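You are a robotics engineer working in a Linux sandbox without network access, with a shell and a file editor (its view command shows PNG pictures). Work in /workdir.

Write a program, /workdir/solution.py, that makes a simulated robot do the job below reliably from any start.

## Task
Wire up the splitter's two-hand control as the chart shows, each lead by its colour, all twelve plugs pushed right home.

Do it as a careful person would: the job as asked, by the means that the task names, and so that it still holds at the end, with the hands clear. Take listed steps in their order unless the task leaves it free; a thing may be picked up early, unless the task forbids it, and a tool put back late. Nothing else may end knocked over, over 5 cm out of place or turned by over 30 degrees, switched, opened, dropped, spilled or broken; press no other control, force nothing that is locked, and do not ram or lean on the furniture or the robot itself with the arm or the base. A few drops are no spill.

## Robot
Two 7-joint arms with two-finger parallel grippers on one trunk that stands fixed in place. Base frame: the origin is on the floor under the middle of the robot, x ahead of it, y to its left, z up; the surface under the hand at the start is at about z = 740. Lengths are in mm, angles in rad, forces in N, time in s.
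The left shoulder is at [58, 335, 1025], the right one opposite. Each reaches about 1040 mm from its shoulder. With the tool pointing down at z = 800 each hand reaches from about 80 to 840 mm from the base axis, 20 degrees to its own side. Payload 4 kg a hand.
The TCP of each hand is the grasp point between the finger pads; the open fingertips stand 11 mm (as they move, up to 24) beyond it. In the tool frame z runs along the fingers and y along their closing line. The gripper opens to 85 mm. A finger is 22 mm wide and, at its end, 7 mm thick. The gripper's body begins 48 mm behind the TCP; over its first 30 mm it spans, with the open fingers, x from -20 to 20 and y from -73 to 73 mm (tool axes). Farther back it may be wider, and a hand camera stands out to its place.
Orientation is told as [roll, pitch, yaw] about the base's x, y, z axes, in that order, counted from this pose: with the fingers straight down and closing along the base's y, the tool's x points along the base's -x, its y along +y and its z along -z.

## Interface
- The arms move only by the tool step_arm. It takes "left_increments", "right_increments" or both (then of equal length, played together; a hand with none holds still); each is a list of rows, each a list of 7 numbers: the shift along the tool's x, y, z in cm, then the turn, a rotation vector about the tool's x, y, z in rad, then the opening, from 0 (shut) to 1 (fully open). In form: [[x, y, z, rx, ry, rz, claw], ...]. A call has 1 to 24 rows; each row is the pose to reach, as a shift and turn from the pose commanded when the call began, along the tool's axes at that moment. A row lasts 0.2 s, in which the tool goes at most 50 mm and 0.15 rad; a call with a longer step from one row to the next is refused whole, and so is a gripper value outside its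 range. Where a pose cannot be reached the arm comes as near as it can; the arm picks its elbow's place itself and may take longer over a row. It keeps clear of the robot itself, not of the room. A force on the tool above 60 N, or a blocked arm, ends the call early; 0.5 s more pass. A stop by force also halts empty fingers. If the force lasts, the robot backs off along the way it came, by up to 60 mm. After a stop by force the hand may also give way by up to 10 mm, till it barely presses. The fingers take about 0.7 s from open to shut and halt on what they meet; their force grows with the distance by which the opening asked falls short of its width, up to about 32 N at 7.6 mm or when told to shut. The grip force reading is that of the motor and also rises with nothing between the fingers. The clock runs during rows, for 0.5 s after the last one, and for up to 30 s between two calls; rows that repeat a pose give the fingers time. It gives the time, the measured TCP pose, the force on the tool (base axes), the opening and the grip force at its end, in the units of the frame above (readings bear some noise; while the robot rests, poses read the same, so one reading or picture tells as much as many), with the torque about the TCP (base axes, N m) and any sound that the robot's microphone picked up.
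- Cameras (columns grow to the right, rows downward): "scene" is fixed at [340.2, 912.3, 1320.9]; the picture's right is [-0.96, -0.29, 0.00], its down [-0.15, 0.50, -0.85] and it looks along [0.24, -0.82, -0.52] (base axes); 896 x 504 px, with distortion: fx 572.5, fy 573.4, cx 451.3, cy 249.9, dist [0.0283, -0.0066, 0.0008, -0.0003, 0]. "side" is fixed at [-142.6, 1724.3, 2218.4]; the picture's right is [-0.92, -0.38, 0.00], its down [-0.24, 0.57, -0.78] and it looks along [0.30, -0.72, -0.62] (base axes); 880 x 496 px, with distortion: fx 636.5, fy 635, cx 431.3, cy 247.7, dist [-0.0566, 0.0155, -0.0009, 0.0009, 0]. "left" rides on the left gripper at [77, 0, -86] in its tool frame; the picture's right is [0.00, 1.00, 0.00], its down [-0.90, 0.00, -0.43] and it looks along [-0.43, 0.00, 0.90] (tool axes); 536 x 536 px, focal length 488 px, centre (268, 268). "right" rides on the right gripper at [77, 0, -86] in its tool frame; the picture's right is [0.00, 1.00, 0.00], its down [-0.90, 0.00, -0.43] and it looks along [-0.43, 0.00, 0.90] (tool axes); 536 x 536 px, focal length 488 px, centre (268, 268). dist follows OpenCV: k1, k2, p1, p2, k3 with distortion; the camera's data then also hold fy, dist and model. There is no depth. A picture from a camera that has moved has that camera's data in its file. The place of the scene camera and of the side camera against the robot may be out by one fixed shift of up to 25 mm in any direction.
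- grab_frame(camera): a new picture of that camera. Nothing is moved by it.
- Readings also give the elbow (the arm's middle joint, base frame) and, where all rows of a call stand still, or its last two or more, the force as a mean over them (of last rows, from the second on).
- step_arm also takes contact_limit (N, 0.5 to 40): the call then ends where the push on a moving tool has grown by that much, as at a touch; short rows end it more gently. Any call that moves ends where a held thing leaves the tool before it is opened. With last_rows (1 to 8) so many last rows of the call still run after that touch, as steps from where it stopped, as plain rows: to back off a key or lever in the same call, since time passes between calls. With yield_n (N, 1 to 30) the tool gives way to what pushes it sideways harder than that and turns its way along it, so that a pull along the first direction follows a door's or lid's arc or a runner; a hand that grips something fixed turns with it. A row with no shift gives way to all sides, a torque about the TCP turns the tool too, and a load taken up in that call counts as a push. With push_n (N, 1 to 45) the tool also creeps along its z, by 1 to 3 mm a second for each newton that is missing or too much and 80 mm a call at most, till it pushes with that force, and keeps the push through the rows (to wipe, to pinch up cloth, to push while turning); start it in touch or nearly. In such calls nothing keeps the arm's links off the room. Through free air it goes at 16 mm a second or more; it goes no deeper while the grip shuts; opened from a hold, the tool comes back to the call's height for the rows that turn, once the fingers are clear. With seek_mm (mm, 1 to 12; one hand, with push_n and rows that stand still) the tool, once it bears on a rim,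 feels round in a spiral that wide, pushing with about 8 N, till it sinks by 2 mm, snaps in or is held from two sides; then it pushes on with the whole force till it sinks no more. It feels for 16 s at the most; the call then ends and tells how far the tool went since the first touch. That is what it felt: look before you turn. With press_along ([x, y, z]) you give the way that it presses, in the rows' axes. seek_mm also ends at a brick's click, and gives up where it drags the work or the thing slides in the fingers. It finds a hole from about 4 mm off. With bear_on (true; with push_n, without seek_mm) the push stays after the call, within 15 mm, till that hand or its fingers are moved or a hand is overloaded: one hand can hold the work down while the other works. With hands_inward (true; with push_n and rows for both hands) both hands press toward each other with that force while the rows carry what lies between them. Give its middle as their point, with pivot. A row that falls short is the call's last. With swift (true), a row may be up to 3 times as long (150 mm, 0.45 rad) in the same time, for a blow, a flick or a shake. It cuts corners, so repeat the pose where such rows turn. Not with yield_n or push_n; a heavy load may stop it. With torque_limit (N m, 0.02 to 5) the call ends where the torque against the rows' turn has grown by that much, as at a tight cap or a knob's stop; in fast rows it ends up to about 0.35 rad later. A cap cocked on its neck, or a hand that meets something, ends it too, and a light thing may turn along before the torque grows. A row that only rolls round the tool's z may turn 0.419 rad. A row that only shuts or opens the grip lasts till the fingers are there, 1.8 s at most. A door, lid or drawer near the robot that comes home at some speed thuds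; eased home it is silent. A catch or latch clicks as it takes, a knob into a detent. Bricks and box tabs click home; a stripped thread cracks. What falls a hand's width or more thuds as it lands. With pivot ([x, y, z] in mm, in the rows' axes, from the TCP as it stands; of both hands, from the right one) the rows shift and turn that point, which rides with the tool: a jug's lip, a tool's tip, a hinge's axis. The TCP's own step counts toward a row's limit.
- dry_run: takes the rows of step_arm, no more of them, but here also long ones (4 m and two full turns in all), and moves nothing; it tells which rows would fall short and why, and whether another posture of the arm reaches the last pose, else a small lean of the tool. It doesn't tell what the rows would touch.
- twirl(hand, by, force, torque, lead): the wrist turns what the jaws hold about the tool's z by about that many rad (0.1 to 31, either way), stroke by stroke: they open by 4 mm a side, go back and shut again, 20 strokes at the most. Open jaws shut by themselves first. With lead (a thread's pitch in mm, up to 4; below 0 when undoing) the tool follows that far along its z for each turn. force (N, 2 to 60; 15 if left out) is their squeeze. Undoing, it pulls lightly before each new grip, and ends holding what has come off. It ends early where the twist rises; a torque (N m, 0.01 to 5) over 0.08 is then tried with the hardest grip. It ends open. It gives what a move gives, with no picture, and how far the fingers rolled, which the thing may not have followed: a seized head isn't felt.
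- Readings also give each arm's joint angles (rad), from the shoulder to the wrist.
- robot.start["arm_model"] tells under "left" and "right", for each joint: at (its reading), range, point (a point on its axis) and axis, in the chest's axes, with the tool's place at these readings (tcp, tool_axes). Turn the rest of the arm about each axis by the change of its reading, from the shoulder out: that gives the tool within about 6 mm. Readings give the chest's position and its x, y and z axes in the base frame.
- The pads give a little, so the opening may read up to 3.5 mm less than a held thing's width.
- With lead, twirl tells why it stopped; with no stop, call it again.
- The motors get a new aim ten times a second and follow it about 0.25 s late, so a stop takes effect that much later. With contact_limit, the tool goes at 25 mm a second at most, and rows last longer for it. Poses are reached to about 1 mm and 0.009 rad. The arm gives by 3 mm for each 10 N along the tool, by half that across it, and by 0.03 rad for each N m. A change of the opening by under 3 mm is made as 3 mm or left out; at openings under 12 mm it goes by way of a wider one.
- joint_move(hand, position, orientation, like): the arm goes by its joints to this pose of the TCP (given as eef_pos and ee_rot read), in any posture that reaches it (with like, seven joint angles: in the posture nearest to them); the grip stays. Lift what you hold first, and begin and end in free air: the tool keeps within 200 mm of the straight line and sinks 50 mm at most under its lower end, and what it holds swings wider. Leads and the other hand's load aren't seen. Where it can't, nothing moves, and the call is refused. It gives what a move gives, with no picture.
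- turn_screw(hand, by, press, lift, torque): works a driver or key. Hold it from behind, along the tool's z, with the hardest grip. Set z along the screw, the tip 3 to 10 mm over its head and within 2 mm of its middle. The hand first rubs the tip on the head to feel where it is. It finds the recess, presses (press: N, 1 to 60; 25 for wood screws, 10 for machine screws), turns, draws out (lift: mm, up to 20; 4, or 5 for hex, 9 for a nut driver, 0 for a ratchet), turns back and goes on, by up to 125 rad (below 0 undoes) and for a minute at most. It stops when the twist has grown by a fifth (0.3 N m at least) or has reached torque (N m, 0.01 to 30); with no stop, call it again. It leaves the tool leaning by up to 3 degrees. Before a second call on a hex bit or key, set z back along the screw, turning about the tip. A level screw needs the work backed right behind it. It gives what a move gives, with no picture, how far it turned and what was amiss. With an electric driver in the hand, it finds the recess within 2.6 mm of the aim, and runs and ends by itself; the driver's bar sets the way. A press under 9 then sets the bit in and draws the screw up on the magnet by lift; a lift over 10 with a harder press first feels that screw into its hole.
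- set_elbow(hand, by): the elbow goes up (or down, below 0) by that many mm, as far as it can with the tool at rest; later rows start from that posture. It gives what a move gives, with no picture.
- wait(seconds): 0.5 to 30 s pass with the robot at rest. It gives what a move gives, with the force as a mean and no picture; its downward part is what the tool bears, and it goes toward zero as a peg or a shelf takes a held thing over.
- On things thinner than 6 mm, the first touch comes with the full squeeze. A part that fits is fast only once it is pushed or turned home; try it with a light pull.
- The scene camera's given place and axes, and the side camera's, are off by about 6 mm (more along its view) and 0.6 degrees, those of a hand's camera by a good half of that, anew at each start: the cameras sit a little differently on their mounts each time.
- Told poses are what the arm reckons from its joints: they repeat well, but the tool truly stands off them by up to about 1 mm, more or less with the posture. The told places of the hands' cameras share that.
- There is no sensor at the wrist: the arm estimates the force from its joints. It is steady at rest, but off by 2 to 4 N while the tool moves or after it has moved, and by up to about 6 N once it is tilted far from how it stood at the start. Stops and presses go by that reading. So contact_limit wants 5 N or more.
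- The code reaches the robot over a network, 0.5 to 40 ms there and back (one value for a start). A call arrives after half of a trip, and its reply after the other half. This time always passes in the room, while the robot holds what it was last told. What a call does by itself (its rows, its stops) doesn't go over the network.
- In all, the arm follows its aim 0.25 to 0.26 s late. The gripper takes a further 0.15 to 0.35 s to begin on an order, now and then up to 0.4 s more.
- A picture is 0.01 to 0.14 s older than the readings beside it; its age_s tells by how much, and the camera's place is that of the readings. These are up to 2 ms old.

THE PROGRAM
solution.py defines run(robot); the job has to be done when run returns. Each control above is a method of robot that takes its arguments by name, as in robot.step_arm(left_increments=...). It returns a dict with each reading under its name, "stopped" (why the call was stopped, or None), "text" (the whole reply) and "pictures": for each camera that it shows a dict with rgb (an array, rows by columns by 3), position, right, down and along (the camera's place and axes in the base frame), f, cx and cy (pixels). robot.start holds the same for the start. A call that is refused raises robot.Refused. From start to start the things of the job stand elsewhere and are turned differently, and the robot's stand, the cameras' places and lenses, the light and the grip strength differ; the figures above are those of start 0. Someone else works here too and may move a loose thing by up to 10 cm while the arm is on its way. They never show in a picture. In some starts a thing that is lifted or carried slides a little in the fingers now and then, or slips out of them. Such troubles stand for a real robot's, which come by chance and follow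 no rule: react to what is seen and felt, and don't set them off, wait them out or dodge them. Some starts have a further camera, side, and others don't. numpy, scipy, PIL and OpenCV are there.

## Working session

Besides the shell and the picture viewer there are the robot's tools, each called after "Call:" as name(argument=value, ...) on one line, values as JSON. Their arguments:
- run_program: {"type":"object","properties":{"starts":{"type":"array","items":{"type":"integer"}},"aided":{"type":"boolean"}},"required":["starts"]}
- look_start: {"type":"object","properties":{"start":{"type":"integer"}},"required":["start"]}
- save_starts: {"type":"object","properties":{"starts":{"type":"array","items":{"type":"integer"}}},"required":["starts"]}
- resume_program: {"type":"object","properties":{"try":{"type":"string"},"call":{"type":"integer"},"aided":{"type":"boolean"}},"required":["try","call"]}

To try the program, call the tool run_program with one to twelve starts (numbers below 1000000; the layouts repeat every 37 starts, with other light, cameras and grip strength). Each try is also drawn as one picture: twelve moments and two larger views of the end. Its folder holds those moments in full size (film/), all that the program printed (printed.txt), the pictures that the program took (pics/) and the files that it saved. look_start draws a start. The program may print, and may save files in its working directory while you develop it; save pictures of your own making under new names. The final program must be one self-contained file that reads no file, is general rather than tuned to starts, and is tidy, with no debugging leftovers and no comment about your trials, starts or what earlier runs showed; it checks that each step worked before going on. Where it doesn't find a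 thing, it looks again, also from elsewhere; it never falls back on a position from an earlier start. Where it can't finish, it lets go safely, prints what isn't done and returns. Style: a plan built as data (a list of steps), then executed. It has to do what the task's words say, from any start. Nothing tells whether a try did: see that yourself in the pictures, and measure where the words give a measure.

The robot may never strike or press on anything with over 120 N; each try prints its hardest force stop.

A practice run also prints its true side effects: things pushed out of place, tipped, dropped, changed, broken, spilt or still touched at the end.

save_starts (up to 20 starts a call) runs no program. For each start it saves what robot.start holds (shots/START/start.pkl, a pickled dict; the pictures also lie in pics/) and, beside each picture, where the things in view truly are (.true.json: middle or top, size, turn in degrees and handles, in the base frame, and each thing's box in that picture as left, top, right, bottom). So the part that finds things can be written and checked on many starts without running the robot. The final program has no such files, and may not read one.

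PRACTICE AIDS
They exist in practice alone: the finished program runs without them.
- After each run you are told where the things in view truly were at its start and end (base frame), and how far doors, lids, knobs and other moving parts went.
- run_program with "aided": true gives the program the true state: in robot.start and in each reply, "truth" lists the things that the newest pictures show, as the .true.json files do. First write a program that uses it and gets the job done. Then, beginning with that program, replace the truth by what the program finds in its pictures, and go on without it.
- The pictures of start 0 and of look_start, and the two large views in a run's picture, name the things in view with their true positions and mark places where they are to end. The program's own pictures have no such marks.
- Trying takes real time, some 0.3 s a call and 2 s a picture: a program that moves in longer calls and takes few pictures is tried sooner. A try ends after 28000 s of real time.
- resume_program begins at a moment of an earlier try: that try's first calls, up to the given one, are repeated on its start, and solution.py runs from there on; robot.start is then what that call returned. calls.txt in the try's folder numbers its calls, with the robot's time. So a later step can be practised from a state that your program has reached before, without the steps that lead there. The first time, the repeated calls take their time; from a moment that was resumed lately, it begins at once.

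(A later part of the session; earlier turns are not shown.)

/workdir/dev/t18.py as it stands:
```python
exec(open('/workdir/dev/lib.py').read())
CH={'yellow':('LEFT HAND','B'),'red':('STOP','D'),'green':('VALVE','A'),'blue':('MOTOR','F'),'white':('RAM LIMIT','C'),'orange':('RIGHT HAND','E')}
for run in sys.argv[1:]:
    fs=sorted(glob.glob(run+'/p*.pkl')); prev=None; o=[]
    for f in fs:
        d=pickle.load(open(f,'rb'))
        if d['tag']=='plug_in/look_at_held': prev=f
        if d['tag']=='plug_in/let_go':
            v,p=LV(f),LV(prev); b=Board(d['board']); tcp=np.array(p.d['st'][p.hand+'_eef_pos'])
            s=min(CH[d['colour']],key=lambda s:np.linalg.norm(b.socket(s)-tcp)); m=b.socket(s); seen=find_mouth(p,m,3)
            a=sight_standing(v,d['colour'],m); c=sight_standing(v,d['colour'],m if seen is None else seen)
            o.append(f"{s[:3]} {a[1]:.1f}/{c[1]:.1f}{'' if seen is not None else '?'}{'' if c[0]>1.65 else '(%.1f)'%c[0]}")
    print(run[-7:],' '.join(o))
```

```bash
cd /workdir; sed -n 281,560p src/p6*.py; cat dev/build.sh dev/m_one.py dev/hook.py dev/sum.py dev/sh.sh
```

```text
    def stand_by(self, hand, mouth):
        """A path that keeps this hand's plug, if it has one, clear of a socket but within the cable's reach."""
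        place = np.array([self.board.origin[0] - 10, mouth[1] + 220 * SIDE[hand], 0])
        path = [(place + z * UP, attitude(-40 * SIDE[hand], LEAN)) for z in (1010, 950)]
        return {hand: path} if self.held[hand] else {}

    def part_hands(self):
        """If one hand is high above the other, bring it down and both toward their own sides."""
        heights = {hand: self.arms.aim[hand][0][2] for hand in SIDE}
        if all(self.held.values()) and max(heights.values()) > 1200:
            self.arms.travel({hand: [self.arms.shifted(hand, [0, 90 * side, min(0, 1180 - heights[hand])])]
                              for hand, side in SIDE.items()})

    def look_at_held(self, hand):
        """Correct the place of the plug in the fingers; returns the view."""
        view = self.arms.look(hand)
        self.held[hand] = sight_held(view, self.arms.pose(hand), self.held[hand])
        return view

    def press(self, hand, poses):
        stopped = self.arms.play({hand: poses})
        if stopped:
            raise Trouble(stopped)

    def tap(self, hand, mouth, forward, aside):
        """How far below the mouth the pin's tip gets under a light press beside the aim."""
        place, axes = self.over(hand, mouth, 0)
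        spot = place + forward * toward(self.heading(hand)) + aside * toward(self.heading(hand) + 90)
        lifted = np.r_[self.arms.aim[hand][0][:2], place[2] + 3.5]
        self.press(hand, [(lifted, axes), *((spot + z * UP, axes) for z in (3.5, 1, -3, -6.5, -9))])
        note(f"tap {forward} {aside} {self.depth(hand, mouth):.1f}")
        return self.depth(hand, mouth)

    def find_hole(self, hand, mouth):
        """Feel how high the socket's rim is, then tap round the aim till the pin sinks below it."""
        rim = self.tap(hand, mouth, 0, 5.5)
        self.held[hand] = Plug(self.held[hand].at(MIDDLE + np.clip(rim, -1, 5)), self.held[hand].axis)
        return rim > -7 and any(self.tap(hand, mouth, *offset) > 2.7 for offset in TAPS)

    def rock(self, hand, mouth, force, angle):
        """Press the plug down (or pull it) and rock it about its pin, which frees one that is wedged; then ease off."""
        start, axes = self.arms.aim[hand]
        home, pin = np.r_[start[:2], self.over(hand, mouth, -PIN)[0][2]], mouth - 4 * UP
        give = -force * (GIVE[0] * UP + GIVE[1] * toward(self.heading(hand)))
        angles = np.interp(np.arange(0, 4 * angle + 0.1, 1.5), angle * np.array([0, 1, 3, 4]), [0, -angle, angle, 0])
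        turns = [turn(np.radians(a) * toward(self.heading(hand) + 90)) for a in angles]
        self.press(hand, [(start + (home + give - start) * k / 3, axes) for k in (1, 2, 3)]
                   + [(pin + by @ (home - pin) + give, by @ axes) for by in turns])
        note(f"rock {force} {angle} {self.depth(hand, mouth):.1f} {self.arms.sounds}")
        self.press(hand, [(np.r_[start[:2], self.arms.pose(hand)[0][2] - 1.5], axes)])

    def press_home(self, hand, mouth):
        """Press harder, and with a fresh grasp, till the plug is heard to snap in or is seen to be home."""
        for grasp, force, angle in PRESSES:
            if grasp:
                self.look_at_held(hand)
                depth = self.depth(hand, mouth)
                if not 6 < depth < PIN - 1:
                    return depth > 6
                self.arms.grip(hand, 22)
                self.held[hand] = grasp
                self.arms.go(hand, self.over(hand, mouth, -depth), speed=40)
                self.arms.grip(hand, 0)
            self.rock(hand, mouth, force, angle)
            if self.arms.heard("snap"):
                self.rock(hand, mouth, 20, 3)
                return True
        return False

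    def plug_in(self, hand, socket, colour):
        """Push this hand's plug home, while the other hand keeps its plug within the cable's reach."""
        mouth = self.board.socket(socket)
        self.part_hands()
        self.arms.travel({hand: [self.over(hand, mouth, z) for z in (130, 35)], **self.stand_by(OTHER[hand], mouth)})
        seen = find_mouth(self.look_at_held(hand), mouth, 3)
        note(f"mouth {socket} {None if seen is None else (seen - mouth).round(1)}")
        mouth = mouth if seen is None else seen
        self.arms.go(hand, self.over(hand, mouth, 4), speed=60)
        self.arms.sounds.clear()
        self.ready.discard(hand)
        if not (self.find_hole(hand, mouth) and self.press_home(hand, mouth)):
            self.arms.go(hand, self.over(hand, mouth, 45), speed=40)
            raise Trouble(f"its plug did not go into {socket}")
        self.seated.add(socket)
        self.let_go(hand, socket, colour, mouth)

    def let_go(self, hand, socket, colour, mouth):
        """Leave a plug in its socket and see how it stands."""
        self.release(hand, 28)
        place, axes = self.arms.aim[hand]
        self.arms.go(hand, (place - 60 * axes[:, 2], axes), speed=100)
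        self.check(socket, colour, [self.arms.look(hand)], mouth)
        self.arms.go(hand, (np.array([490, place[1] + 200 * SIDE[hand], 1020]), attitude(-25 * SIDE[hand], 20)))

    def check(self, socket, colour, views, mouth):
        """Doubt a socket whose plug is seen to stand too high, or whose bare hole is seen; True if the plug is seen."""
        fit, height = max(sight_standing(view, colour, mouth) for view in views)
        note("standing", socket, np.round([fit, height], 2))
        if height > 3.3 if fit > GOOD_FIT else any(find_mouth(view, mouth, 2) is not None for view in views):
            self.doubtful.add(socket)
        else:
            self.doubtful.discard(socket)
        return fit > GOOD_FIT

    def take_seated(self, hand, socket):
        """Take hold of the plug in a socket."""
        self.park()
        mouth = self.board.socket(socket)
        place, axes = self.over(hand, mouth, -PIN, BY_BODY)
        self.arms.set_opening(hand, 28)
        self.arms.travel({hand: [(place - back * axes[:, 2], axes) for back in (150, 45)],
                          **self.stand_by(OTHER[hand], mouth)})
        self.arms.feel(hand, (place, axes), 12)
        self.doubtful.discard(socket)
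        if self.arms.grip(hand, 0) < 13:
            self.seated.discard(socket)
            self.release(hand, 28)
            raise Trouble(f"its plug is no longer in {socket}")
        self.held[hand] = BY_BODY

    def press_again(self, hand, socket, colour):
        self.pressed_again.add(socket)
        self.take_seated(hand, socket)
        self.rock(hand, self.board.socket(socket), 26, 4.5)
        self.let_go(hand, socket, colour, self.board.socket(socket))

    def unplug(self, hand, socket):
        """Work a plug out of its socket, so that its lead can be held up again."""
        self.take_seated(hand, socket)
        mouth = self.board.socket(socket)
        self.arms.sounds.clear()
        for force in (18, 26, 34, 42):
            self.rock(hand, mouth, -force, 3)
            loose = self.arms.heard("pop") or self.depth(hand, mouth) < 5
            if loose and not self.arms.feel(hand, self.over(hand, mouth, 45), 20):
                self.seated.discard(socket)
                self.ready.add(hand)
                return
        self.release(hand, 28)
        self.doubtful.add(socket)
        raise Trouble(f"its plug does not come out of {socket}")

    # -------------------------------------------------------------- one lead after another

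    def sockets(self, colour):
        """The socket that each hand sees to; the device's plug comes in from outside, so the slack falls outward."""
        device, port = self.chart[colour]
        hand = "left" if SOCKETS[device][1] > 0 else "right"
        return {hand: device, OTHER[hand]: port}

    def feel_grips(self):
        """Note which hands have lost their plugs, or no longer hold them by the body."""
        for hand in SIDE:
            if not on_body(self.arms.opening(hand)):
                self.ready.discard(hand)
            if self.arms.opening(hand) < 2:
                self.held[hand] = None

    def next_step(self, colour):
        """What this lead needs now, as a step; None once both of its plugs are home."""
        sockets = self.sockets(colour)
        to_do = sorted((hand for hand in SIDE if sockets[hand] not in self.seated), key=lambda h: sockets[h] in DEVICES)
        holding = [hand for hand in SIDE if self.held[hand]]
        for hand in SIDE:
            if sockets[hand] in self.seated & self.doubtful - self.pressed_again:
                return self.press_again, hand, sockets[hand], colour
        if not to_do:
            return None
        if set(to_do) <= self.ready:
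            return self.plug_in, to_do[0], sockets[to_do[0]], colour
        if len(to_do) == 1:
            return self.unplug, OTHER[to_do[0]], sockets[OTHER[to_do[0]]]
        if len(holding) == 2:
            return self.let_hang, next(hand for hand in holding if hand not in self.ready)
        if holding:
            return self.take_hanging, OTHER[holding[0]], colour
        return self.pick_up, colour

    def recover(self):
        """After a trouble, clear the empty hands away and straighten an arm that has wound itself up."""
        self.arms.wait(1.0)
        self.feel_grips()
        self.park()
        for hand in SIDE:
            if self.held[hand] and self.arms.joints(hand)[1] < 0.2:
                self.arms.swing_to(hand, *self.arms.aim[hand], POSTURE)

    def put_down(self, colour):
        """Lay the lead on the bench, beside the board or, if one of its plugs is in, in front of it."""
        if all(self.held.values()):
            self.let_hang("left")
            self.park()
        for hand in (hand for hand in SIDE if self.held[hand]):
            side, (front, centre) = SIDE[hand], self.board.origin[:2]
            if self.seated & set(self.chart[colour]):
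                y = self.board.socket(self.sockets(colour)[hand])[1]
                path = [(front - 125, y, 950), (front - 125, y, 785)]
            else:
                self.hold_up(hand)
                path = [(x, centre + 350 * side, z) for x, z in ((660, 1250), (660, 1120), (450, 785))]
            self.arms.go(hand, *((np.array(place), attitude(-20 * side, 25)) for place in path), speed=150, ease=SWING)
            self.release(hand, 40)
        self.park()

    def attempt(self, action, *arguments):
        """Take one step; a trouble is told, and False is returned."""
        try:
            action(*arguments)
            return True
        except Trouble as trouble:
            print(f"{action.__name__}: {trouble}.")
            return False

    def wire(self, colour):
        """Take the next step that this lead needs, again and again, till both of its plugs are home."""
        in_a_row = 0
        for _ in range(16):
            self.feel_grips()
            step = self.next_step(colour)
            if step is None:
                return
            if self.attempt(*((self.put_down, colour) if in_a_row == 3 else step)):
                in_a_row = 0
            else:
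                in_a_row = in_a_row % 3 + 1
                self.attempt(self.recover)
        self.attempt(self.put_down, colour)
        self.clear_hands()

    def inspect(self):
        """Look over all the sockets, for a plug that has been pulled loose or that is in after all."""
        self.park()
        front, centre = self.board.origin[:2]
        views = [view for back, y, heading in ((60, 140, -10), (75, 95, 0), (0, 130, -30))
                 for view in self.look_from([front - back, y, 965], heading, 35, centre)]
        for colour, sockets in self.chart.items():
            for socket in sockets:
                if self.check(socket, colour, views, self.board.socket(socket)) and socket not in self.seated:
                    self.seated.add(socket)
                    self.doubtful.add(socket)
        self.park()

    def clear_hands(self):
        """Let go of whatever is still held and take the hands away."""
        for hand in SIDE:
            if self.held[hand]:
                self.release(hand, 40)
        self.park()

    def undone(self):
        return [socket for socket in SOCKETS if socket not in self.seated - self.doubtful]


# ------------------------------------------------------------------ the plan

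# The middle ports come first, so that the later plugs go in from outside.
ORDER = ("white", "red", "green", "blue", "yellow", "orange")
PREPARE = [(Wiring.park,), (Wiring.survey_board,), (Wiring.read_wiring,)]
ROUND = [*((Wiring.wire, colour) for colour in ORDER), (Wiring.inspect,)]
PLAN = [*PREPARE, *ROUND, *ROUND, (Wiring.clear_hands,)]


def run(robot):
    job = Wiring(robot)
    robot.job = job  # dev
    for action, *arguments in PLAN:
        robot.colour = "".join(arguments)  # dev
        if not job.attempt(action, job, *arguments) and job.chart is None:
            break
    if job.undone():
        print("Not done: no plug is known to be home in", ", ".join(job.undone()))
#!/bin/bash
# build.sh [main.py]  : dev build;  build.sh final : final
cd /workdir
if [ "$1" = final ]; then cat src/p*.py > solution.py; else cat src/p*.py dev/hook.py $1 > solution.py; fi
python -m py_compile solution.py && wc -l solution.py

_run=run
def run(robot):
    _run(Spy(robot))


# ---- dev hook
import pickle, time, os, builtins, traceback
LOG=open('log.txt','a',buffering=1); T0=time.time()
def note(*a): LOG.write('>> '+' '.join(map(str,a))+'\n')
def print(*a): note('PRINT',*a); builtins.print(*a)
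class Spy:
    def __init__(s,robot):
        s.r=robot; s.start=robot.start; s.Refused=robot.Refused; s.n=0; s.tag=''; s.last=dict(robot.start); s.truth=None; s.job=None; s.colour=''
    def __getattr__(s,name):
        f=getattr(s.r,name)
        def g(**k):
            st=[x.name for x in traceback.extract_stack()[:-1]]; tag='/'.join([x for x in st[st.index('run')+1:] if x not in('run','look','call','play','move','travel','go','<listcomp>','<dictcomp>','<genexpr>','wire','g','wrap','attempt')][-2:])
            try: o=f(**k)
            except Exception as e:
                s.n+=1; LOG.write(f'#{s.n} {tag} REFUSED {e}\n'); raise
            s.n+=1
            if name=='grab_frame':
                c=k['camera']; s.truth=o.get('truth'); p=dict(o['pictures'][c]); j=s.job
                if 'still_view' in tag and getattr(s,'prev',('',''))[0]==tag and os.path.exists(s.prev[1]): os.remove(s.prev[1])
                s.prev=(tag,f'p{s.n:04d}_{c}.pkl'); p['rgb']=cv2.imencode('.png',np.asarray(p['rgb']))[1]
                pickle.dump({'cam':p,'hand':c,'st':{a:b for a,b in s.last.items() if a not in('pictures','truth','text','arm_model')},'truth':s.truth,'tag':tag,'colour':s.colour,'mount':j and j.arms.mounts.get(c),'board':j and j.board and j.board.pose,'held':j and {h:v and (v.middle,v.axis) for h,v in j.held.items()},'seated':j and set(j.seated)},open(s.prev[1],'wb'))
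                tr=' '.join(f"{[round(x) for x in t['centre']]}t{t['tilt']}".replace(' ','') for t in s.truth or [] if t['name']==s.colour+' plug')
                ih=''
                for h in SIDE:
                    if j and j.held.get(h) and tr:
                        e=j.held[h].out_of(*j.arms.pose(h)); t=min((t for t in s.truth if t['name']==s.colour+' plug'),key=lambda t:np.linalg.norm(t['centre']-e.middle))
                        ih+=f" {h[0]}err{np.round(j.arms.pose(h)[1].T@(t['centre']-e.middle),1).tolist()}t{t['tilt']-np.degrees(np.arccos(abs(e.axis[2]))):+.0f}".replace(', ',',')
                LOG.write(f'#{s.n} pic {c} {tag} {tr}{ih}\n')
            elif name!='dry_run':
                s.last.update(o); hs=[h for h in SIDE if h+'_increments' in k or k.get('hand')==h]
                LOG.write(f"#{s.n} {tag} t={o['time']:.0f}/{time.time()-T0:.0f} "+' | '.join(f"{h[0]} {np.round(o[h+'_eef_pos']).astype(int).tolist()} F{np.round(o[h+'_wrist_force']).astype(int).tolist()} op{o[h+'_opening']} j{np.round(o[h+'_joint angles'],1).tolist()} e{o[h+'_elbow'][2]:.0f}".replace(', ',',') for h in hs)+' '+(o['stopped'] or '')[:110]+' '+str(o.get('heard') or '')+'\n')
                if 'push_n' in k: LOG.write('   '+str([b for a,b in o.items() if 'first touch' in a])+'\n')
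            return o
        return g
import sys,re,glob
for d in sys.argv[1:]:
    L=open(d+'/log.txt').read().split('\n'); o=[];st=[];out=[];last='';first=False
    for l in L:
        m=re.match(r'#(\d+)',l)
        if m: n=m.group(1)
        m=re.search(r' t=(\d+)/(\d+)',l)
        if m: last=m.group(0)
        if l.startswith('>> mouth'): o.append(dict(s=l.split()[2][:3]+('?' if 'None' in l else ''),t=[],r=[],h='',n=n))
        if l.startswith('>> tap'): o[-1]['t'].append(float(l.split()[-1]))
        if l.startswith('>> rock') and o: o[-1]['r'].append(l.split()[4]+('s' if 'snap' in l else ''))
        if l.startswith('>> standing'):
            f,h=map(float,re.findall(r'-?\d+\.\d*',l)[-2:]); x=f'{h:.1f}'+('' if f>1.65 else '~')
            if o and not o[-1]['h']: o[-1]['h']=x
            else: st.append((l.split()[2][:3],h,f))
        if re.search(r'PRINT|BAD|REFUSED|thud|pop|click|False \d',l): out.append(f'  #{n} '+(l[:170] if l[0]=='>' else l.split()[1]+' '+l[-60:]))
    print(d,last,' '.join(f"{x['s']}:{len(x['t'])-1}t{len(x['r'])-1 if len(x['r'])!=2 else ''}/{x['r'][-1].rstrip('s') if x['r'] else '-'}/{x['h']}"+('#'+x['n'] if len(x['r'])!=2 or len(x['t'])>5 else '') for x in o))
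    g=[h for s,h,f in st if f>1.65]; print('  inspect',len(g),'of',len(st),min(g,default=0),max(g,default=0),[(s,h) for s,h,f in st if f>1.65 and h>1.6]); 
    if out: print('\n'.join(out[:14]))
#!/bin/bash
awk -v a=$2 -v b=$3 '/^#/{n=substr($1,2)+0} n>=a&&n<=b' /workdir/runs/$1/log.txt | grep -v still_view/wait | sed 's/ j\[[^]]*\]//g' | cut -c1-${4:-190}
```

```bash
cd /workdir; python dev/sum.py runs/024_*
```

```text
runs/024_start19  t=1072/2572 C:1t/12.8/-0.5~ RAM:1t/13.0/0.5~ D:1t/11.9/0.5 STO:1t/13.0/0.0 A:11t-1/-/#244 A:1t2/12.6/0.2#288 VAL:1t/13.1/0.2 F:1t/12.2/0.2 MOT:1t/12.5/0.8~ B:2t2/12.4/0.5#469 LEF:3t/12.7/0.0 E:1t/12.6/0.0 RIG:3t/12.9/0.2
  inspect 20 of 24 0.0 1.5 []
  #258 >> PRINT plug_in: its plug did not go into A.
runs/024_start20  t=1271/3655 C:2t/12.4/0.2~ RAM:2t/13.0/0.5 D:10t/12.4/1.0~#161 STO:1t/12.5/0.2 A:2t/12.5/0.5 VAL:1t/12.7/2.5~ F:4t/12.2/0.0 MOT:1t/13.1/1.0 B:4t/12.9/0.5 LEF:1t/13.2/0.2 E:4t/9.8/2.5 RIG:1t3/4.1/0.8#594 D?:1t/12.5/-1.0~ STO:1t/12.8/0.2
  inspect 18 of 25 -0.25 4.25 [('D', 3.5), ('E', 3.0), ('LEF', 1.75), ('D', 1.75), ('E', 4.25), ('LEF', 1.75), ('B', 1.75), ('MOT', 1.75)]
  #449 >> PRINT plug_in: stopped in row 5 (right hand): the force on the tool passed its limit at 76 N (the readings are from after the stop); the commanded pose is now the meas
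  #469 >> PRINT pick_up: stopped in row 3 (right hand): the force on the tool passed its limit at 71 N (the readings are from after the stop); the commanded pose is now the meas
  #477 >> PRINT pick_up: stopped in row 4 (right hand): the force on the tool passed its limit at 68 N (the readings are from after the stop); the commanded pose is now the meas
  #485 >> PRINT pick_up: stopped in row 4 (right hand): the force on the tool passed its limit at 67 N (the readings are from after the stop); the commanded pose is now the meas
  #491 put_down/park ,0,-4] op85.1 j[-0.3,1.3,-1.5,1.0,-2.5,-1.5,-0.6] e1126  pop
  #492 park/swing_to -1,1] op85.1 j[-0.8,0.7,-1.7,1.4,-2.4,-1.8,-0.7] e1346  thud
  #624 >> PRINT press_again: its plug is no longer in STOP.
  #645 >> PRINT unplug: stopped in row 4 (right hand): the held thing left the tool; the commanded pose is now the measured one.
  #652 rock/press ,0,-1] op15.4 j[-0.2,1.1,-1.2,1.6,-1.4,-0.8,-1.1] e1204  pop
  #652 >> rock -18 3 4.1 ['pop']
  #741 >> PRINT Not done: no plug is known to be home in E
runs/024_start21  t=1050/2412 C:5t/12.5/-0.5~#79 RAM:3t/12.8/0.2~ D:1t/12.4/1.0 STO:3t/13.7/0.5 A:1t/12.3/0.0 VAL:1t/12.8/0.8 F:3t/12.8/0.2 MOT?:6t/12.6/1.5~#383 B:1t/12.6/0.5 LEF:1t/13.1/1.0 E:3t/13.1/-0.2 RIG:1t/13.4/1.5
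  inspect 18 of 24 0.0 3.0 [('STO', 1.75), ('LEF', 2.25), ('STO', 2.25), ('LEF', 3.0)]
runs/024_start23  t=1206/2812 C:2t/13.1/0.5~ RAM:1t/14.2/-1.0~ D:4t/13.2/0.5 STO:11t2/1.1/1.2~#180 D:1t/12.9/0.0 STO:1t/13.5/1.0 A:2t/13.0/-0.8 VAL:1t/13.7/0.5 F:1t/12.2/1.8 MOT:2t/13.5/1.2 B:4t/12.9/1.5 LEF:1t/13.5/0.2 E:1t/13.0/0.0 RIG:2t/14.1/0.8
  inspect 20 of 24 -2.0 2.0 [('LEF', 1.75), ('LEF', 2.0)]
  #208 >> PRINT press_again: its plug is no longer in STOP.
  #218 rock/press 1,1,0] op14.3 j[-0.1,1.1,-1.1,1.7,-1.3,-0.8,-1.4] e1230  pop
  #218 >> rock -18 3 1.1 ['pop']
  #251 >> PRINT plug_in: the left hand fell short of its aim.
runs/024_start24  t=954/2239 C:1t/12.8/-0.2~ RAM:1t/13.0/0.0~ D:1t/13.2/0.8 STO:1t/13.6/1.2 A:2t/12.4/-0.2 VAL:1t/13.4/1.2 F:1t/12.7/-0.2 MOT:1t/13.2/0.2 B:1t/12.7/1.0 LEF:1t/13.3/1.2 E:1t2/13.5/1.0#504 RIG:1t/13.0/0.5
  inspect 20 of 24 -1.0 2.5 [('STO', 2.25), ('LEF', 2.25), ('STO', 2.5), ('LEF', 2.5)]
runs/024_start25  t=993/2286 C:1t/12.9/0.2~ RAM:1t/13.8/0.0~ D:1t/12.7/0.2~ STO:1t/13.9/0.0 A:1t/12.6/0.2 VAL:1t/13.5/1.0 F:2t2/13.2/0.0#339 MOT:1t/13.9/0.2 B:1t2/12.8/0.0#444 LEF:1t/14.4/0.2 E:1t/12.4/-0.2 RIG:1t/14.2/0.5
  inspect 20 of 24 -0.5 2.0 [('D', 2.0), ('VAL', 2.0)]
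  #74 >> PRINT plug_in: the left hand fell short of its aim.
  #378 take_hanging/hold_up ft the tool; the commanded pose is now the measured one thud
  #379 >> PRINT take_hanging: stopped in row 8 (right hand): the held thing left the tool; the commanded pose is now the measured one.
runs/024_start27  t=984/2244 C:1t/12.7/0.2~ RAM:1t/13.5/0.2~ D?:2t/12.7/1.0 STO:1t/14.3/1.0 A:4t/12.5/0.5 VAL:1t/14.0/0.0 F:1t/13.1/0.0 MOT:2t/13.4/0.5 B:1t2/12.8/0.5#424 LEF:3t/13.9/0.5 E:1t/13.0/0.0 RIG:1t/13.9/0.2
  inspect 20 of 24 -0.75 2.25 [('D', 1.75), ('RIG', 2.25), ('F', 2.25), ('RIG', 1.75), ('LEF', 1.75), ('MOT', 1.75)]
runs/024_start28  t=972/2196 C:1t/12.6/-0.2~ RAM:1t/12.9/0.5~ D?:1t/13.0/0.5 STO:1t/13.2/0.8 A:1t/12.3/0.2 VAL:3t/13.1/0.5 F:2t/12.6/0.2 MOT:1t/12.9/0.5 B:1t/12.8/0.5 LEF:1t/13.7/0.5 E:1t/13.3/-0.5 RIG:1t/13.3/0.8
  inspect 20 of 24 -1.25 2.0 [('RIG', 1.75), ('STO', 1.75), ('LEF', 2.0)]
runs/024_start29  t=971/2219 C:1t/12.9/-0.2~ RAM:1t/14.1/-0.5~ D:2t/13.1/0.0 STO:2t/14.0/0.5 A:1t/13.0/-0.2 VAL:1t/13.0/0.2 F:2t/12.7/-0.2 MOT:1t/13.6/0.5 B?:1t/13.0/-1.0 LEF:1t/13.8/0.5 E:4t/12.4/0.2 RIG:2t/14.1/0.5
  inspect 18 of 24 -0.25 2.25 [('LEF', 2.25), ('LEF', 2.25)]
runs/024_start30  t=1010/2323 C:1t/12.4/0.2~ RAM:1t/12.9/0.2~ D:1t/12.4/0.2 STO:1t/12.3/0.8 A?:1t/12.1/-0.2 VAL:3t/12.7/0.2 F:1t/12.2/-0.2 MOT:1t/13.5/1.2 B:1t/12.8/0.5 LEF:1t/12.7/0.5 E:1t/12.6/0.0 RIG:3t/12.6/0.8
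  inspect 20 of 24 -0.25 2.5 [('STO', 1.75), ('LEF', 2.5), ('A', 2.0), ('STO', 2.25), ('LEF', 2.25), ('A', 1.75)]
  #27 >> PRINT take_hanging: stopped in row 3 (left hand): the held thing left the tool; the commanded pose is now the measured one.
runs/024_start31  t=1264/2485 C:1t/12.5/0.0~ RAM:1t/12.6/-0.2~ D:1t/12.2/0.5 STO:1t/12.5/0.2 A:2t/12.1/-0.5~ VAL:1t/13.0/0.2 F:1t/12.0/0.0 MOT:1t/12.7/0.2 B:1t/12.0/0.2 LEF:1t/13.1/0.8
  inspect 16 of 24 0.0 2.0 [('STO', 1.75), ('LEF', 2.0), ('STO', 1.75), ('LEF', 2.0), ('MOT', 1.75)]
  #487 >> PRINT pick_up: it was not found.
  #507 >> PRINT pick_up: it was not found.
  #527 >> PRINT pick_up: it was not found.
  #549 >> PRINT pick_up: it was not found.
  #569 >> PRINT pick_up: it was not found.
  #589 >> PRINT pick_up: it was not found.
  #611 >> PRINT pick_up: it was not found.
  #631 >> PRINT pick_up: it was not found.
  #651 >> PRINT pick_up: it was not found.
  #673 >> PRINT pick_up: it was not found.
  #693 >> PRINT pick_up: it was not found.
  #713 >> PRINT pick_up: it was not found.
  #752 >> PRINT pick_up: it was not found.
  #772 >> PRINT pick_up: it was not found.
runs/024_start32  t=1043/2405 C:1t/12.5/1.0~ RAM:1t/13.7/0.0~ D:11t-1/-/#169 D:1t/12.5/1.2 STO:1t/13.0/-0.2 A:1t/12.2/0.5 VAL:1t/13.2/0.0 F:1t/12.3/-0.2 MOT:1t/12.7/0.2~ B:2t/12.7/0.0 LEF:3t/13.2/0.5 E:1t/12.5/0.2 RIG:1t/13.6/0.0
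  inspect 20 of 24 -0.25 2.0 [('LEF', 1.75), ('STO', 1.75), ('LEF', 2.0)]
  #183 >> PRINT plug_in: its plug did not go into D.
```

```bash
cd /workdir; dev/sh.sh 024_start20 420 500 220
```

```text
#421 pic right watch_hanging/still_view [472,11,1327]t20 [482,-14,980]t28 lerr[1.0,-0.4,-0.3]t-3
#423 pic right watch_hanging/still_view [472,11,1327]t20 [482,-14,980]t28 lerr[1.0,-0.4,-0.3]t-3
#424 take_hanging/watch_hanging t=755/1715 r [447,-121,1090] F[2,-1,-1] op60.8 e1244  
#425 pic right take_hanging/watch_hanging [472,11,1327]t20 [482,-14,980]t28 lerr[1.0,-0.4,-0.3]t-3
#426 take_hanging/watch_hanging t=756/1720 r [392,-89,1089] F[1,0,-3] op60.8 e1365  
#427 pic right take_hanging/watch_hanging [472,11,1327]t20 [482,-14,980]t28 lerr[1.0,-0.4,-0.3]t-3
>> hanging [484.2 -11.3 981.1] [-0.42  0.18 -0.89] 1.46
#429 take_hanging t=762/1734 r [501,-74,994] F[1,-2,-1] op60.8 e1079  
#430 pic right take_hanging [472,11,1327]t20 [482,-14,980]t28 lerr[1.0,-0.3,-0.2]t-3
>> hanging [484.  -11.2 980.7] [-0.42  0.17 -0.89] 1.40 h100 s28
#431 take_hanging t=764/1739 r [493,-24,994] F[1,-3,-3] op60.8 e1085  
#432 take_hanging/grip t=765/1742 r [493,-24,994] F[0,-3,-2] op14.7 e1085  
#433 plug_in/part_hands t=767/1747 l [465,116,1179] F[-1,1,1] op14.7 e1241 | r [493,-115,994] F[0,0,-2] op14.7 e1075  
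#434 plug_in t=770/1760 l [574,234,950] F[0,0,-2] op14.7 e1202 | r [690,9,878] F[-2,1,-1] op14.7 e1198  
#435 pic right plug_in/look_at_held [582,227,934]t1 [697,11,860]t2 lerr[1.6,-0.3,-1.3]t-2 rerr[2.7,-0.7,-1.1]t+1
>> held [ 2.5   0.5  -0.05] 0.94
>> mouth B [-1.2 -1.   0. ]
#436 plug_in t=772/1770 r [690,7,850] F[0,-1,0] op14.7 e1182  
#437 tap/press t=774/1778 r [688,12,842] F[-1,-2,7] op14.7 e1180  
>> tap 0 5.5 4.0
#438 tap/press t=776/1785 r [689,7,842] F[-3,-2,13] op14.7 e1181  
>> tap 0 0 -0.2
#439 tap/press t=777/1792 r [691,8,842] F[-3,-2,11] op14.7 e1181  
>> tap 1.5 0 -0.2
#440 tap/press t=779/1801 r [688,6,842] F[-2,-4,11] op14.7 e1180  
>> tap -1.5 0 -0.1
#441 tap/press t=781/1811 r [692,10,838] F[0,1,7] op14.7 e1177  
>> tap 3 0 4.2
#442 rock/press t=784/1832 r [692,10,829] F[1,1,15] op14.7 e1174  snap
>> rock 22 3 12.6 ['snap']
#443 rock/press t=784/1836 r [692,10,830] F[2,3,2] op14.7 e1174  
#444 rock/press t=788/1850 r [692,10,829] F[0,2,14] op14.7 e1173  
>> rock 20 3 12.9 ['snap']
#445 rock/press t=788/1855 r [692,10,829] F[2,3,2] op14.7 e1174  
#446 release/grip t=790/1863 r [692,11,829] F[-1,1,-1] op28.2 e1174  
#447 plug_in/let_go t=792/1871 r [666,-4,881] F[1,1,-1] op28.5 e1215  
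#448 pic right plug_in/let_go [583,227,934]t1 [699,13,812]t0 lerr[1.1,0.4,-0.5]t-2
>> standing B [1.94 0.5 ]
#449 plug_in/let_go t=793/1882 r [597,-54,878] F[10,10,-10] op27.2 e1219 stopped in row 5 (right hand): the force on the tool passed its limit at 76 N (the readings are from after the 
>> PRINT plug_in: stopped in row 5 (right hand): the force on the tool passed its limit at 76 N (the readings are from after the stop); the commanded pose is now the measured one.
#450 recover/wait t=795/1889   
#451 recover/park t=796/1899 r [592,-44,887] F[12,10,-10] op26.9 e1219 stopped in row 4 (right hand): the force on the tool passed its limit at 65 N (the readings are from after the 
#452 park/swing_to t=797/1905 r [592,-52,882] F[9,14,-18] op23.0 e1212 stopped (right hand): the force on the tool passed its limit at 71 N (the readings are from after the stop); t 
#453 plug_in t=799/1918 l [573,151,860] F[0,-1,0] op14.7 e1276  
#454 pic left plug_in/look_at_held [582,146,843]t2 [699,13,812]t0 lerr[1.5,-0.5,-0.5]t+2
>> held [ 0.5   1.5  -0.05] 1.07
>> mouth LEFT HAND [0.2 0.  0. ]
#455 plug_in t=801/1928 l [573,149,831] F[0,-1,0] op14.7 e1256  
#456 tap/press t=803/1935 l [575,154,825] F[-5,3,14] op14.7 e1249  
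>> tap 0 5.5 1.4
#457 tap/press t=804/1945 l [573,149,819] F[-2,-1,6] op14.7 e1246  
>> tap 0 0 5.8
#458 rock/press t=807/1960 l [573,149,812] F[-6,0,21] op14.7 e1240  snap
>> rock 22 3 12.9 ['snap']
#459 rock/press t=808/1963 l [573,149,812] F[-4,-2,5] op14.7 e1243  
#460 rock/press t=811/1978 l [573,149,812] F[-4,1,20] op14.7 e1245  
>> rock 20 3 13.2 ['snap']
#461 rock/press t=812/1983 l [573,149,812] F[-3,-1,4] op14.7 e1247  
#462 release/grip t=814/1993 l [574,150,812] F[-2,-3,0] op28.5 e1246  
#463 plug_in/let_go t=816/1999 l [544,164,861] F[-2,0,0] op28.5 e1297  
#464 pic left plug_in/let_go [582,145,796]t0 [699,13,812]t0
>> standing LEFT HAND [1.96 0.25]
#465 plug_in/let_go t=818/2010 l [491,349,1020] F[0,-2,-1] op28.5 e1310  
#466 park/swing_to t=820/2021 l [470,330,1099] F[1,-2,-1] op28.5 e1346  
#467 pick_up/park t=821/2027 r [590,-44,885] F[12,11,-11] op57.6 e1200 stopped in row 3 (right hand): the force on the tool passed its limit at 64 N (the readings are from after the 
#468 park/swing_to t=822/2033 r [587,-51,881] F[5,11,-14] op32.6 e1196 stopped (right hand): the force on the tool passed its limit at 67 N (the readings are from after the stop); t 
#469 spot_lead/look_from t=824/2040 l [470,330,1100] F[0,-2,-1] op85.1 e1346 | r [580,-49,879] F[10,16,-11] op46.4 e1191 stopped in row 3 (right hand): the force on the tool passed its limit at 71 N (the readings are fro
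>> PRINT pick_up: stopped in row 3 (right hand): the force on the tool passed its limit at 71 N (the readings are from after the stop); the commanded pose is now the measured one.
#470 recover/wait t=825/2046   
#471 park/swing_to t=826/2050 l [471,330,1099] F[0,-2,-1] op85.1 e1345  
#472 recover/park t=827/2055 r [580,-43,880] F[9,9,-10] op72.3 e1183 stopped in row 4 (right hand): the force on the tool passed its limit at 62 N (the readings are from after the 
#473 park/swing_to t=828/2059 r [584,-53,873] F[7,7,-15] op63.7 e1175 stopped (right hand): the force on the tool passed its limit at 67 N (the readings are from after the stop); t 
#474 park/swing_to t=829/2062 l [470,330,1099] F[-2,-1,-1] op85.1 e1346  
#475 pick_up/park t=831/2071 r [572,-47,871] F[8,8,-14] op83.2 e1159 stopped in row 4 (right hand): the arm was blocked; the commanded pose is now the measured one 
#476 park/swing_to t=832/2076 r [578,-58,865] F[7,5,-16] op83.5 e1161 stopped (right hand): the force on the tool passed its limit at 61 N (the readings are from after the stop); t 
#477 spot_lead/look_from t=833/2086 l [471,331,1099] F[-1,-1,0] op85.1 e1346 | r [572,-53,867] F[7,9,-12] op80.0 e1160 stopped in row 4 (right hand): the force on the tool passed its limit at 68 N (the readings are from 
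>> PRINT pick_up: stopped in row 4 (right hand): the force on the tool passed its limit at 68 N (the readings are from after the stop); the commanded pose is now the measured one.
#478 recover/wait t=835/2094   
#479 park/swing_to t=836/2099 l [470,330,1100] F[0,0,0] op85.1 e1346  
#480 recover/park t=838/2108 r [567,-52,869] F[9,10,-12] op83.5 e1149 stopped in row 4 (right hand): the arm was blocked; the commanded pose is now the measured one 
#481 park/swing_to t=839/2118 r [579,-64,855] F[1,12,-13] op84.5 e1124 stopped (right hand): the arm was blocked; the commanded pose is now the measured one 
#482 park/swing_to t=840/2123 l [470,331,1100] F[0,0,0] op85.1 e1346  
#483 pick_up/park t=842/2132 r [572,-65,856] F[5,6,-12] op84.5 e1109 stopped in row 4 (right hand): the arm was blocked; the commanded pose is now the measured one 
#484 park/swing_to t=843/2141 r [584,-71,847] F[1,8,-12] op84.5 e1099 stopped (right hand): the force on the tool passed its limit at 68 N (the readings are from after the stop); t 
#485 spot_lead/look_from t=844/2150 l [470,329,1100] F[1,0,0] op85.1 e1347 | r [581,-57,865] F[2,8,-4] op84.5 e1120 stopped in row 4 (right hand): the force on the tool passed its limit at 67 N (the readings are from aft
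>> PRINT pick_up: stopped in row 4 (right hand): the force on the tool passed its limit at 67 N (the readings are from after the stop); the commanded pose is now the measured one.
#486 recover/wait t=846/2160   
#487 park/swing_to t=847/2164 l [470,330,1100] F[1,0,0] op85.1 e1347  
#488 recover/park t=849/2174 r [576,-62,865] F[5,6,-11] op84.5 e1106 stopped in row 4 (right hand): the arm was blocked; the commanded pose is now the measured one 
#489 park/swing_to t=850/2182 r [584,-67,866] F[12,20,0] op83.5 e1101 stopped (right hand): the arm was blocked; the commanded pose is now the measured one 
#490 park/swing_to t=851/2187 l [470,330,1100] F[0,-1,-1] op85.1 e1347  
#491 put_down/park t=852/2195 r [594,-99,917] F[1,0,-4] op85.1 e1126  pop
#492 park/swing_to t=854/2204 r [470,-330,1100] F[0,-1,1] op85.1 e1346  thud
#493 park/swing_to t=855/2206 l [470,330,1100] F[-1,-2,0] op85.1 e1347  
#494 park/swing_to t=856/2207 r [470,-330,1100] F[0,0,2] op85.1 e1346  
#495 spot_lead/look_from t=857/2208 l [470,330,1101] F[0,-2,0] op85.1 e1348 | r [470,-330,1100] F[0,0,2] op85.1 e1346  
#496 pic left spot_lead/look_from [561,393,747]t90 [541,378,749]t95
#497 pic right spot_lead/look_from [561,393,747]t90 [541,378,749]t95
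#498 pick_up t=861/2214 l [616,410,896] F[1,-2,0] op85.1 e1160  
#499 pic left pick_up [561,393,747]t90 [541,378,749]t95
#500 pick_up t=863/2219 l [567,391,844] F[1,-2,2] op28.5 e1142  
```

```bash
cd /workdir; ls runs/024_start20 runs/024_start20/film | head -60; cat dev/lib.py dev/tile.py dev/t19.py
```

```text
runs/024_start20:
calls.txt
film
film.png
log.txt
p0004_left.pkl
p0005_right.pkl
p0007_left.pkl
p0008_right.pkl
p0010_left.pkl
p0011_right.pkl
p0013_left.pkl
p0014_right.pkl
p0018_left.pkl
p0019_right.pkl
p0021_left.pkl
p0023_left.pkl
p0036_right.pkl
p0038_right.pkl
p0040_right.pkl
p0044_right.pkl
p0059_left.pkl
p0061_left.pkl
p0063_left.pkl
p0066_left.pkl
p0071_left.pkl
p0082_left.pkl
p0085_right.pkl
p0096_right.pkl
p0101_left.pkl
p0102_right.pkl
p0104_right.pkl
p0106_right.pkl
p0123_left.pkl
p0125_left.pkl
p0127_left.pkl
p0131_left.pkl
p0148_right.pkl
p0150_right.pkl
p0152_right.pkl
p0156_right.pkl
p0161_right.pkl
p0180_right.pkl
p0183_left.pkl
p0193_left.pkl
p0198_left.pkl
p0199_right.pkl
p0201_left.pkl
p0203_left.pkl
p0220_right.pkl
p0222_right.pkl
p0224_right.pkl
p0227_right.pkl
p0244_left.pkl
p0246_left.pkl
p0248_left.pkl
p0252_left.pkl
p0257_right.pkl
p0268_right.pkl
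p0271_left.pkl
import sys,time,glob,pickle,json; sys.path.insert(0,'/workdir/dev')
exec(''.join(open(f).read() for f in sorted(glob.glob('/workdir/src/p[1-4]*.py'))))
from tile import tile
def PK(f):
    d=pickle.load(open(f,'rb'))
    if np.ndim(d['cam']['rgb'])<3: d['cam']['rgb']=cv2.imdecode(d['cam']['rgb'],1)
    return d
def LV(f,mount=None):
    d=PK(f); m=d.get('mount') if mount is None else mount
    v=View(d.get('hand','left'),d['cam'],np.zeros(6) if m is None else m); v.d=d; v.name=f.split('/')[-1][:-4]; return v
def u8(v): return (np.clip(v.rgb,0,1)*255).astype(np.uint8)
def draw(v,plugs,crop=None,k=3,col=(0,255,255)):
    im=u8(v); u=v.project(plugs[0].middle) if plugs else np.array([268,268])
    if crop is None: k=1; o=np.zeros(2)
    else:
        crop=int(crop*v.f/np.linalg.norm(plugs[0].middle-v.position)); o=np.round(u-crop); im=cv2.getRectSubPix(im,(2*crop+1,2*crop+1),(float(o[0]+crop),float(o[1]+crop))); k=k/(2*crop+1)
        im=cv2.resize(im,None,fx=k,fy=k,interpolation=cv2.INTER_CUBIC)
    for p in plugs:
        for q in plug_pixels(v,p.middle[None],p.axis[None],OUTLINE.mean(0))[0]:
            q=(q-o+.5)*k-.5; cv2.circle(im,(int(q[0]*8),int(q[1]*8)),7,col,-1,cv2.LINE_AA,3)
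    return im
def tl(p): return round(float(np.degrees(np.arccos(-p.axis[2]))),1)
import sys, cv2, numpy as np, pickle
def tile(ims,cols,out,size=None,names=None):
    r=[]
    for i,im in enumerate(ims):
        im=np.ascontiguousarray(im)
        if size: im=cv2.resize(im,(size,int(size*im.shape[0]/im.shape[1])),interpolation=cv2.INTER_AREA if size<im.shape[1] else cv2.INTER_CUBIC)
        im=im.copy()
        if names: cv2.putText(im,str(names[i]),(4,16),0,.55,(0,255,255),1,cv2.LINE_AA)
        r.append(im)
    h=max(i.shape[0] for i in r); w=max(i.shape[1] for i in r)
    r=[cv2.copyMakeBorder(i,0,h-i.shape[0],0,w-i.shape[1],cv2.BORDER_CONSTANT) for i in r]
    while len(r)%cols: r.append(r[0]*0)
    cv2.imwrite(out,np.vstack([np.hstack(r[i:i+cols]) for i in range(0,len(r),cols)])[:,:,::-1])
if __name__=='__main__':
    cols=int(sys.argv[1]); size=int(sys.argv[2]); fs=sys.argv[3:]
    ims=[]
    for f in fs:
        if f.endswith('.pkl'): im=pickle.load(open(f,'rb'))['cam']['rgb']; ims.append(im if im.ndim==3 else cv2.imdecode(im,1))
        else: ims.append(cv2.imread(f)[:,:,::-1])
    tile(ims,cols,'/workdir/view/t.png',size,[f.split('/')[-1].split('.')[0] for f in fs])
exec(open('/workdir/dev/t18.py').read().split('for run in')[0])
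ims=[];nm=[]
for run,S in [a.split(':') for a in sys.argv[1:]]:
    for f in sorted(glob.glob('runs/'+run+'/p*.pkl')):
        d=pickle.load(open(f,'rb'))
        if d['tag'].endswith('let_go') and any(s.startswith(S) for s in CH[d['colour']]):
            v=LV(f); b=Board(d['board']); tcp=np.array(d['st'][v.hand+'_eef_pos']); s=min(CH[d['colour']],key=lambda s:np.linalg.norm(b.socket(s)-tcp))
            if not s.startswith(S) or (len(S)==1 and s!=S): continue
            p=Plug(b.socket(s)+SEATED*UP,-UP); q=Plug(b.socket(s)+6*UP,-UP)
            u=v.project(q.middle); im=cv2.resize(cv2.getRectSubPix(u8(v),(110,110),tuple(map(float,u))),(260,260),interpolation=cv2.INTER_CUBIC); ims.append(im); nm.append(run[-7:]+' '+s); break
tile(ims,6,'view/t.png',None,nm)
```

```bash
cd /workdir; ls runs/024_start20/film; ls runs/024_start20/p04[2-9]*; python dev/tile.py 3 536 runs/024_start20/p0435_right.pkl runs/024_start20/p0448_right.pkl runs/024_start20/p0454_left.pkl runs/024_start20/p0464_left.pkl runs/024_start20/p0497_right.pkl runs/024_start20/p0496_left.pkl
```

```text
00_0s.png
01_61s.png
02_99s.png
03_155s.png
04_219s.png
05_307s.png
06_434s.png
07_599s.png
08_787s.png
09_970s.png
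10_1135s.png
11_1271s.png
runs/024_start20/p0423_right.pkl
runs/024_start20/p0425_right.pkl
runs/024_start20/p0427_right.pkl
runs/024_start20/p0430_right.pkl
runs/024_start20/p0435_right.pkl
runs/024_start20/p0448_right.pkl
runs/024_start20/p0454_left.pkl
runs/024_start20/p0464_left.pkl
runs/024_start20/p0496_left.pkl
runs/024_start20/p0497_right.pkl
runs/024_start20/p0499_left.pkl
```

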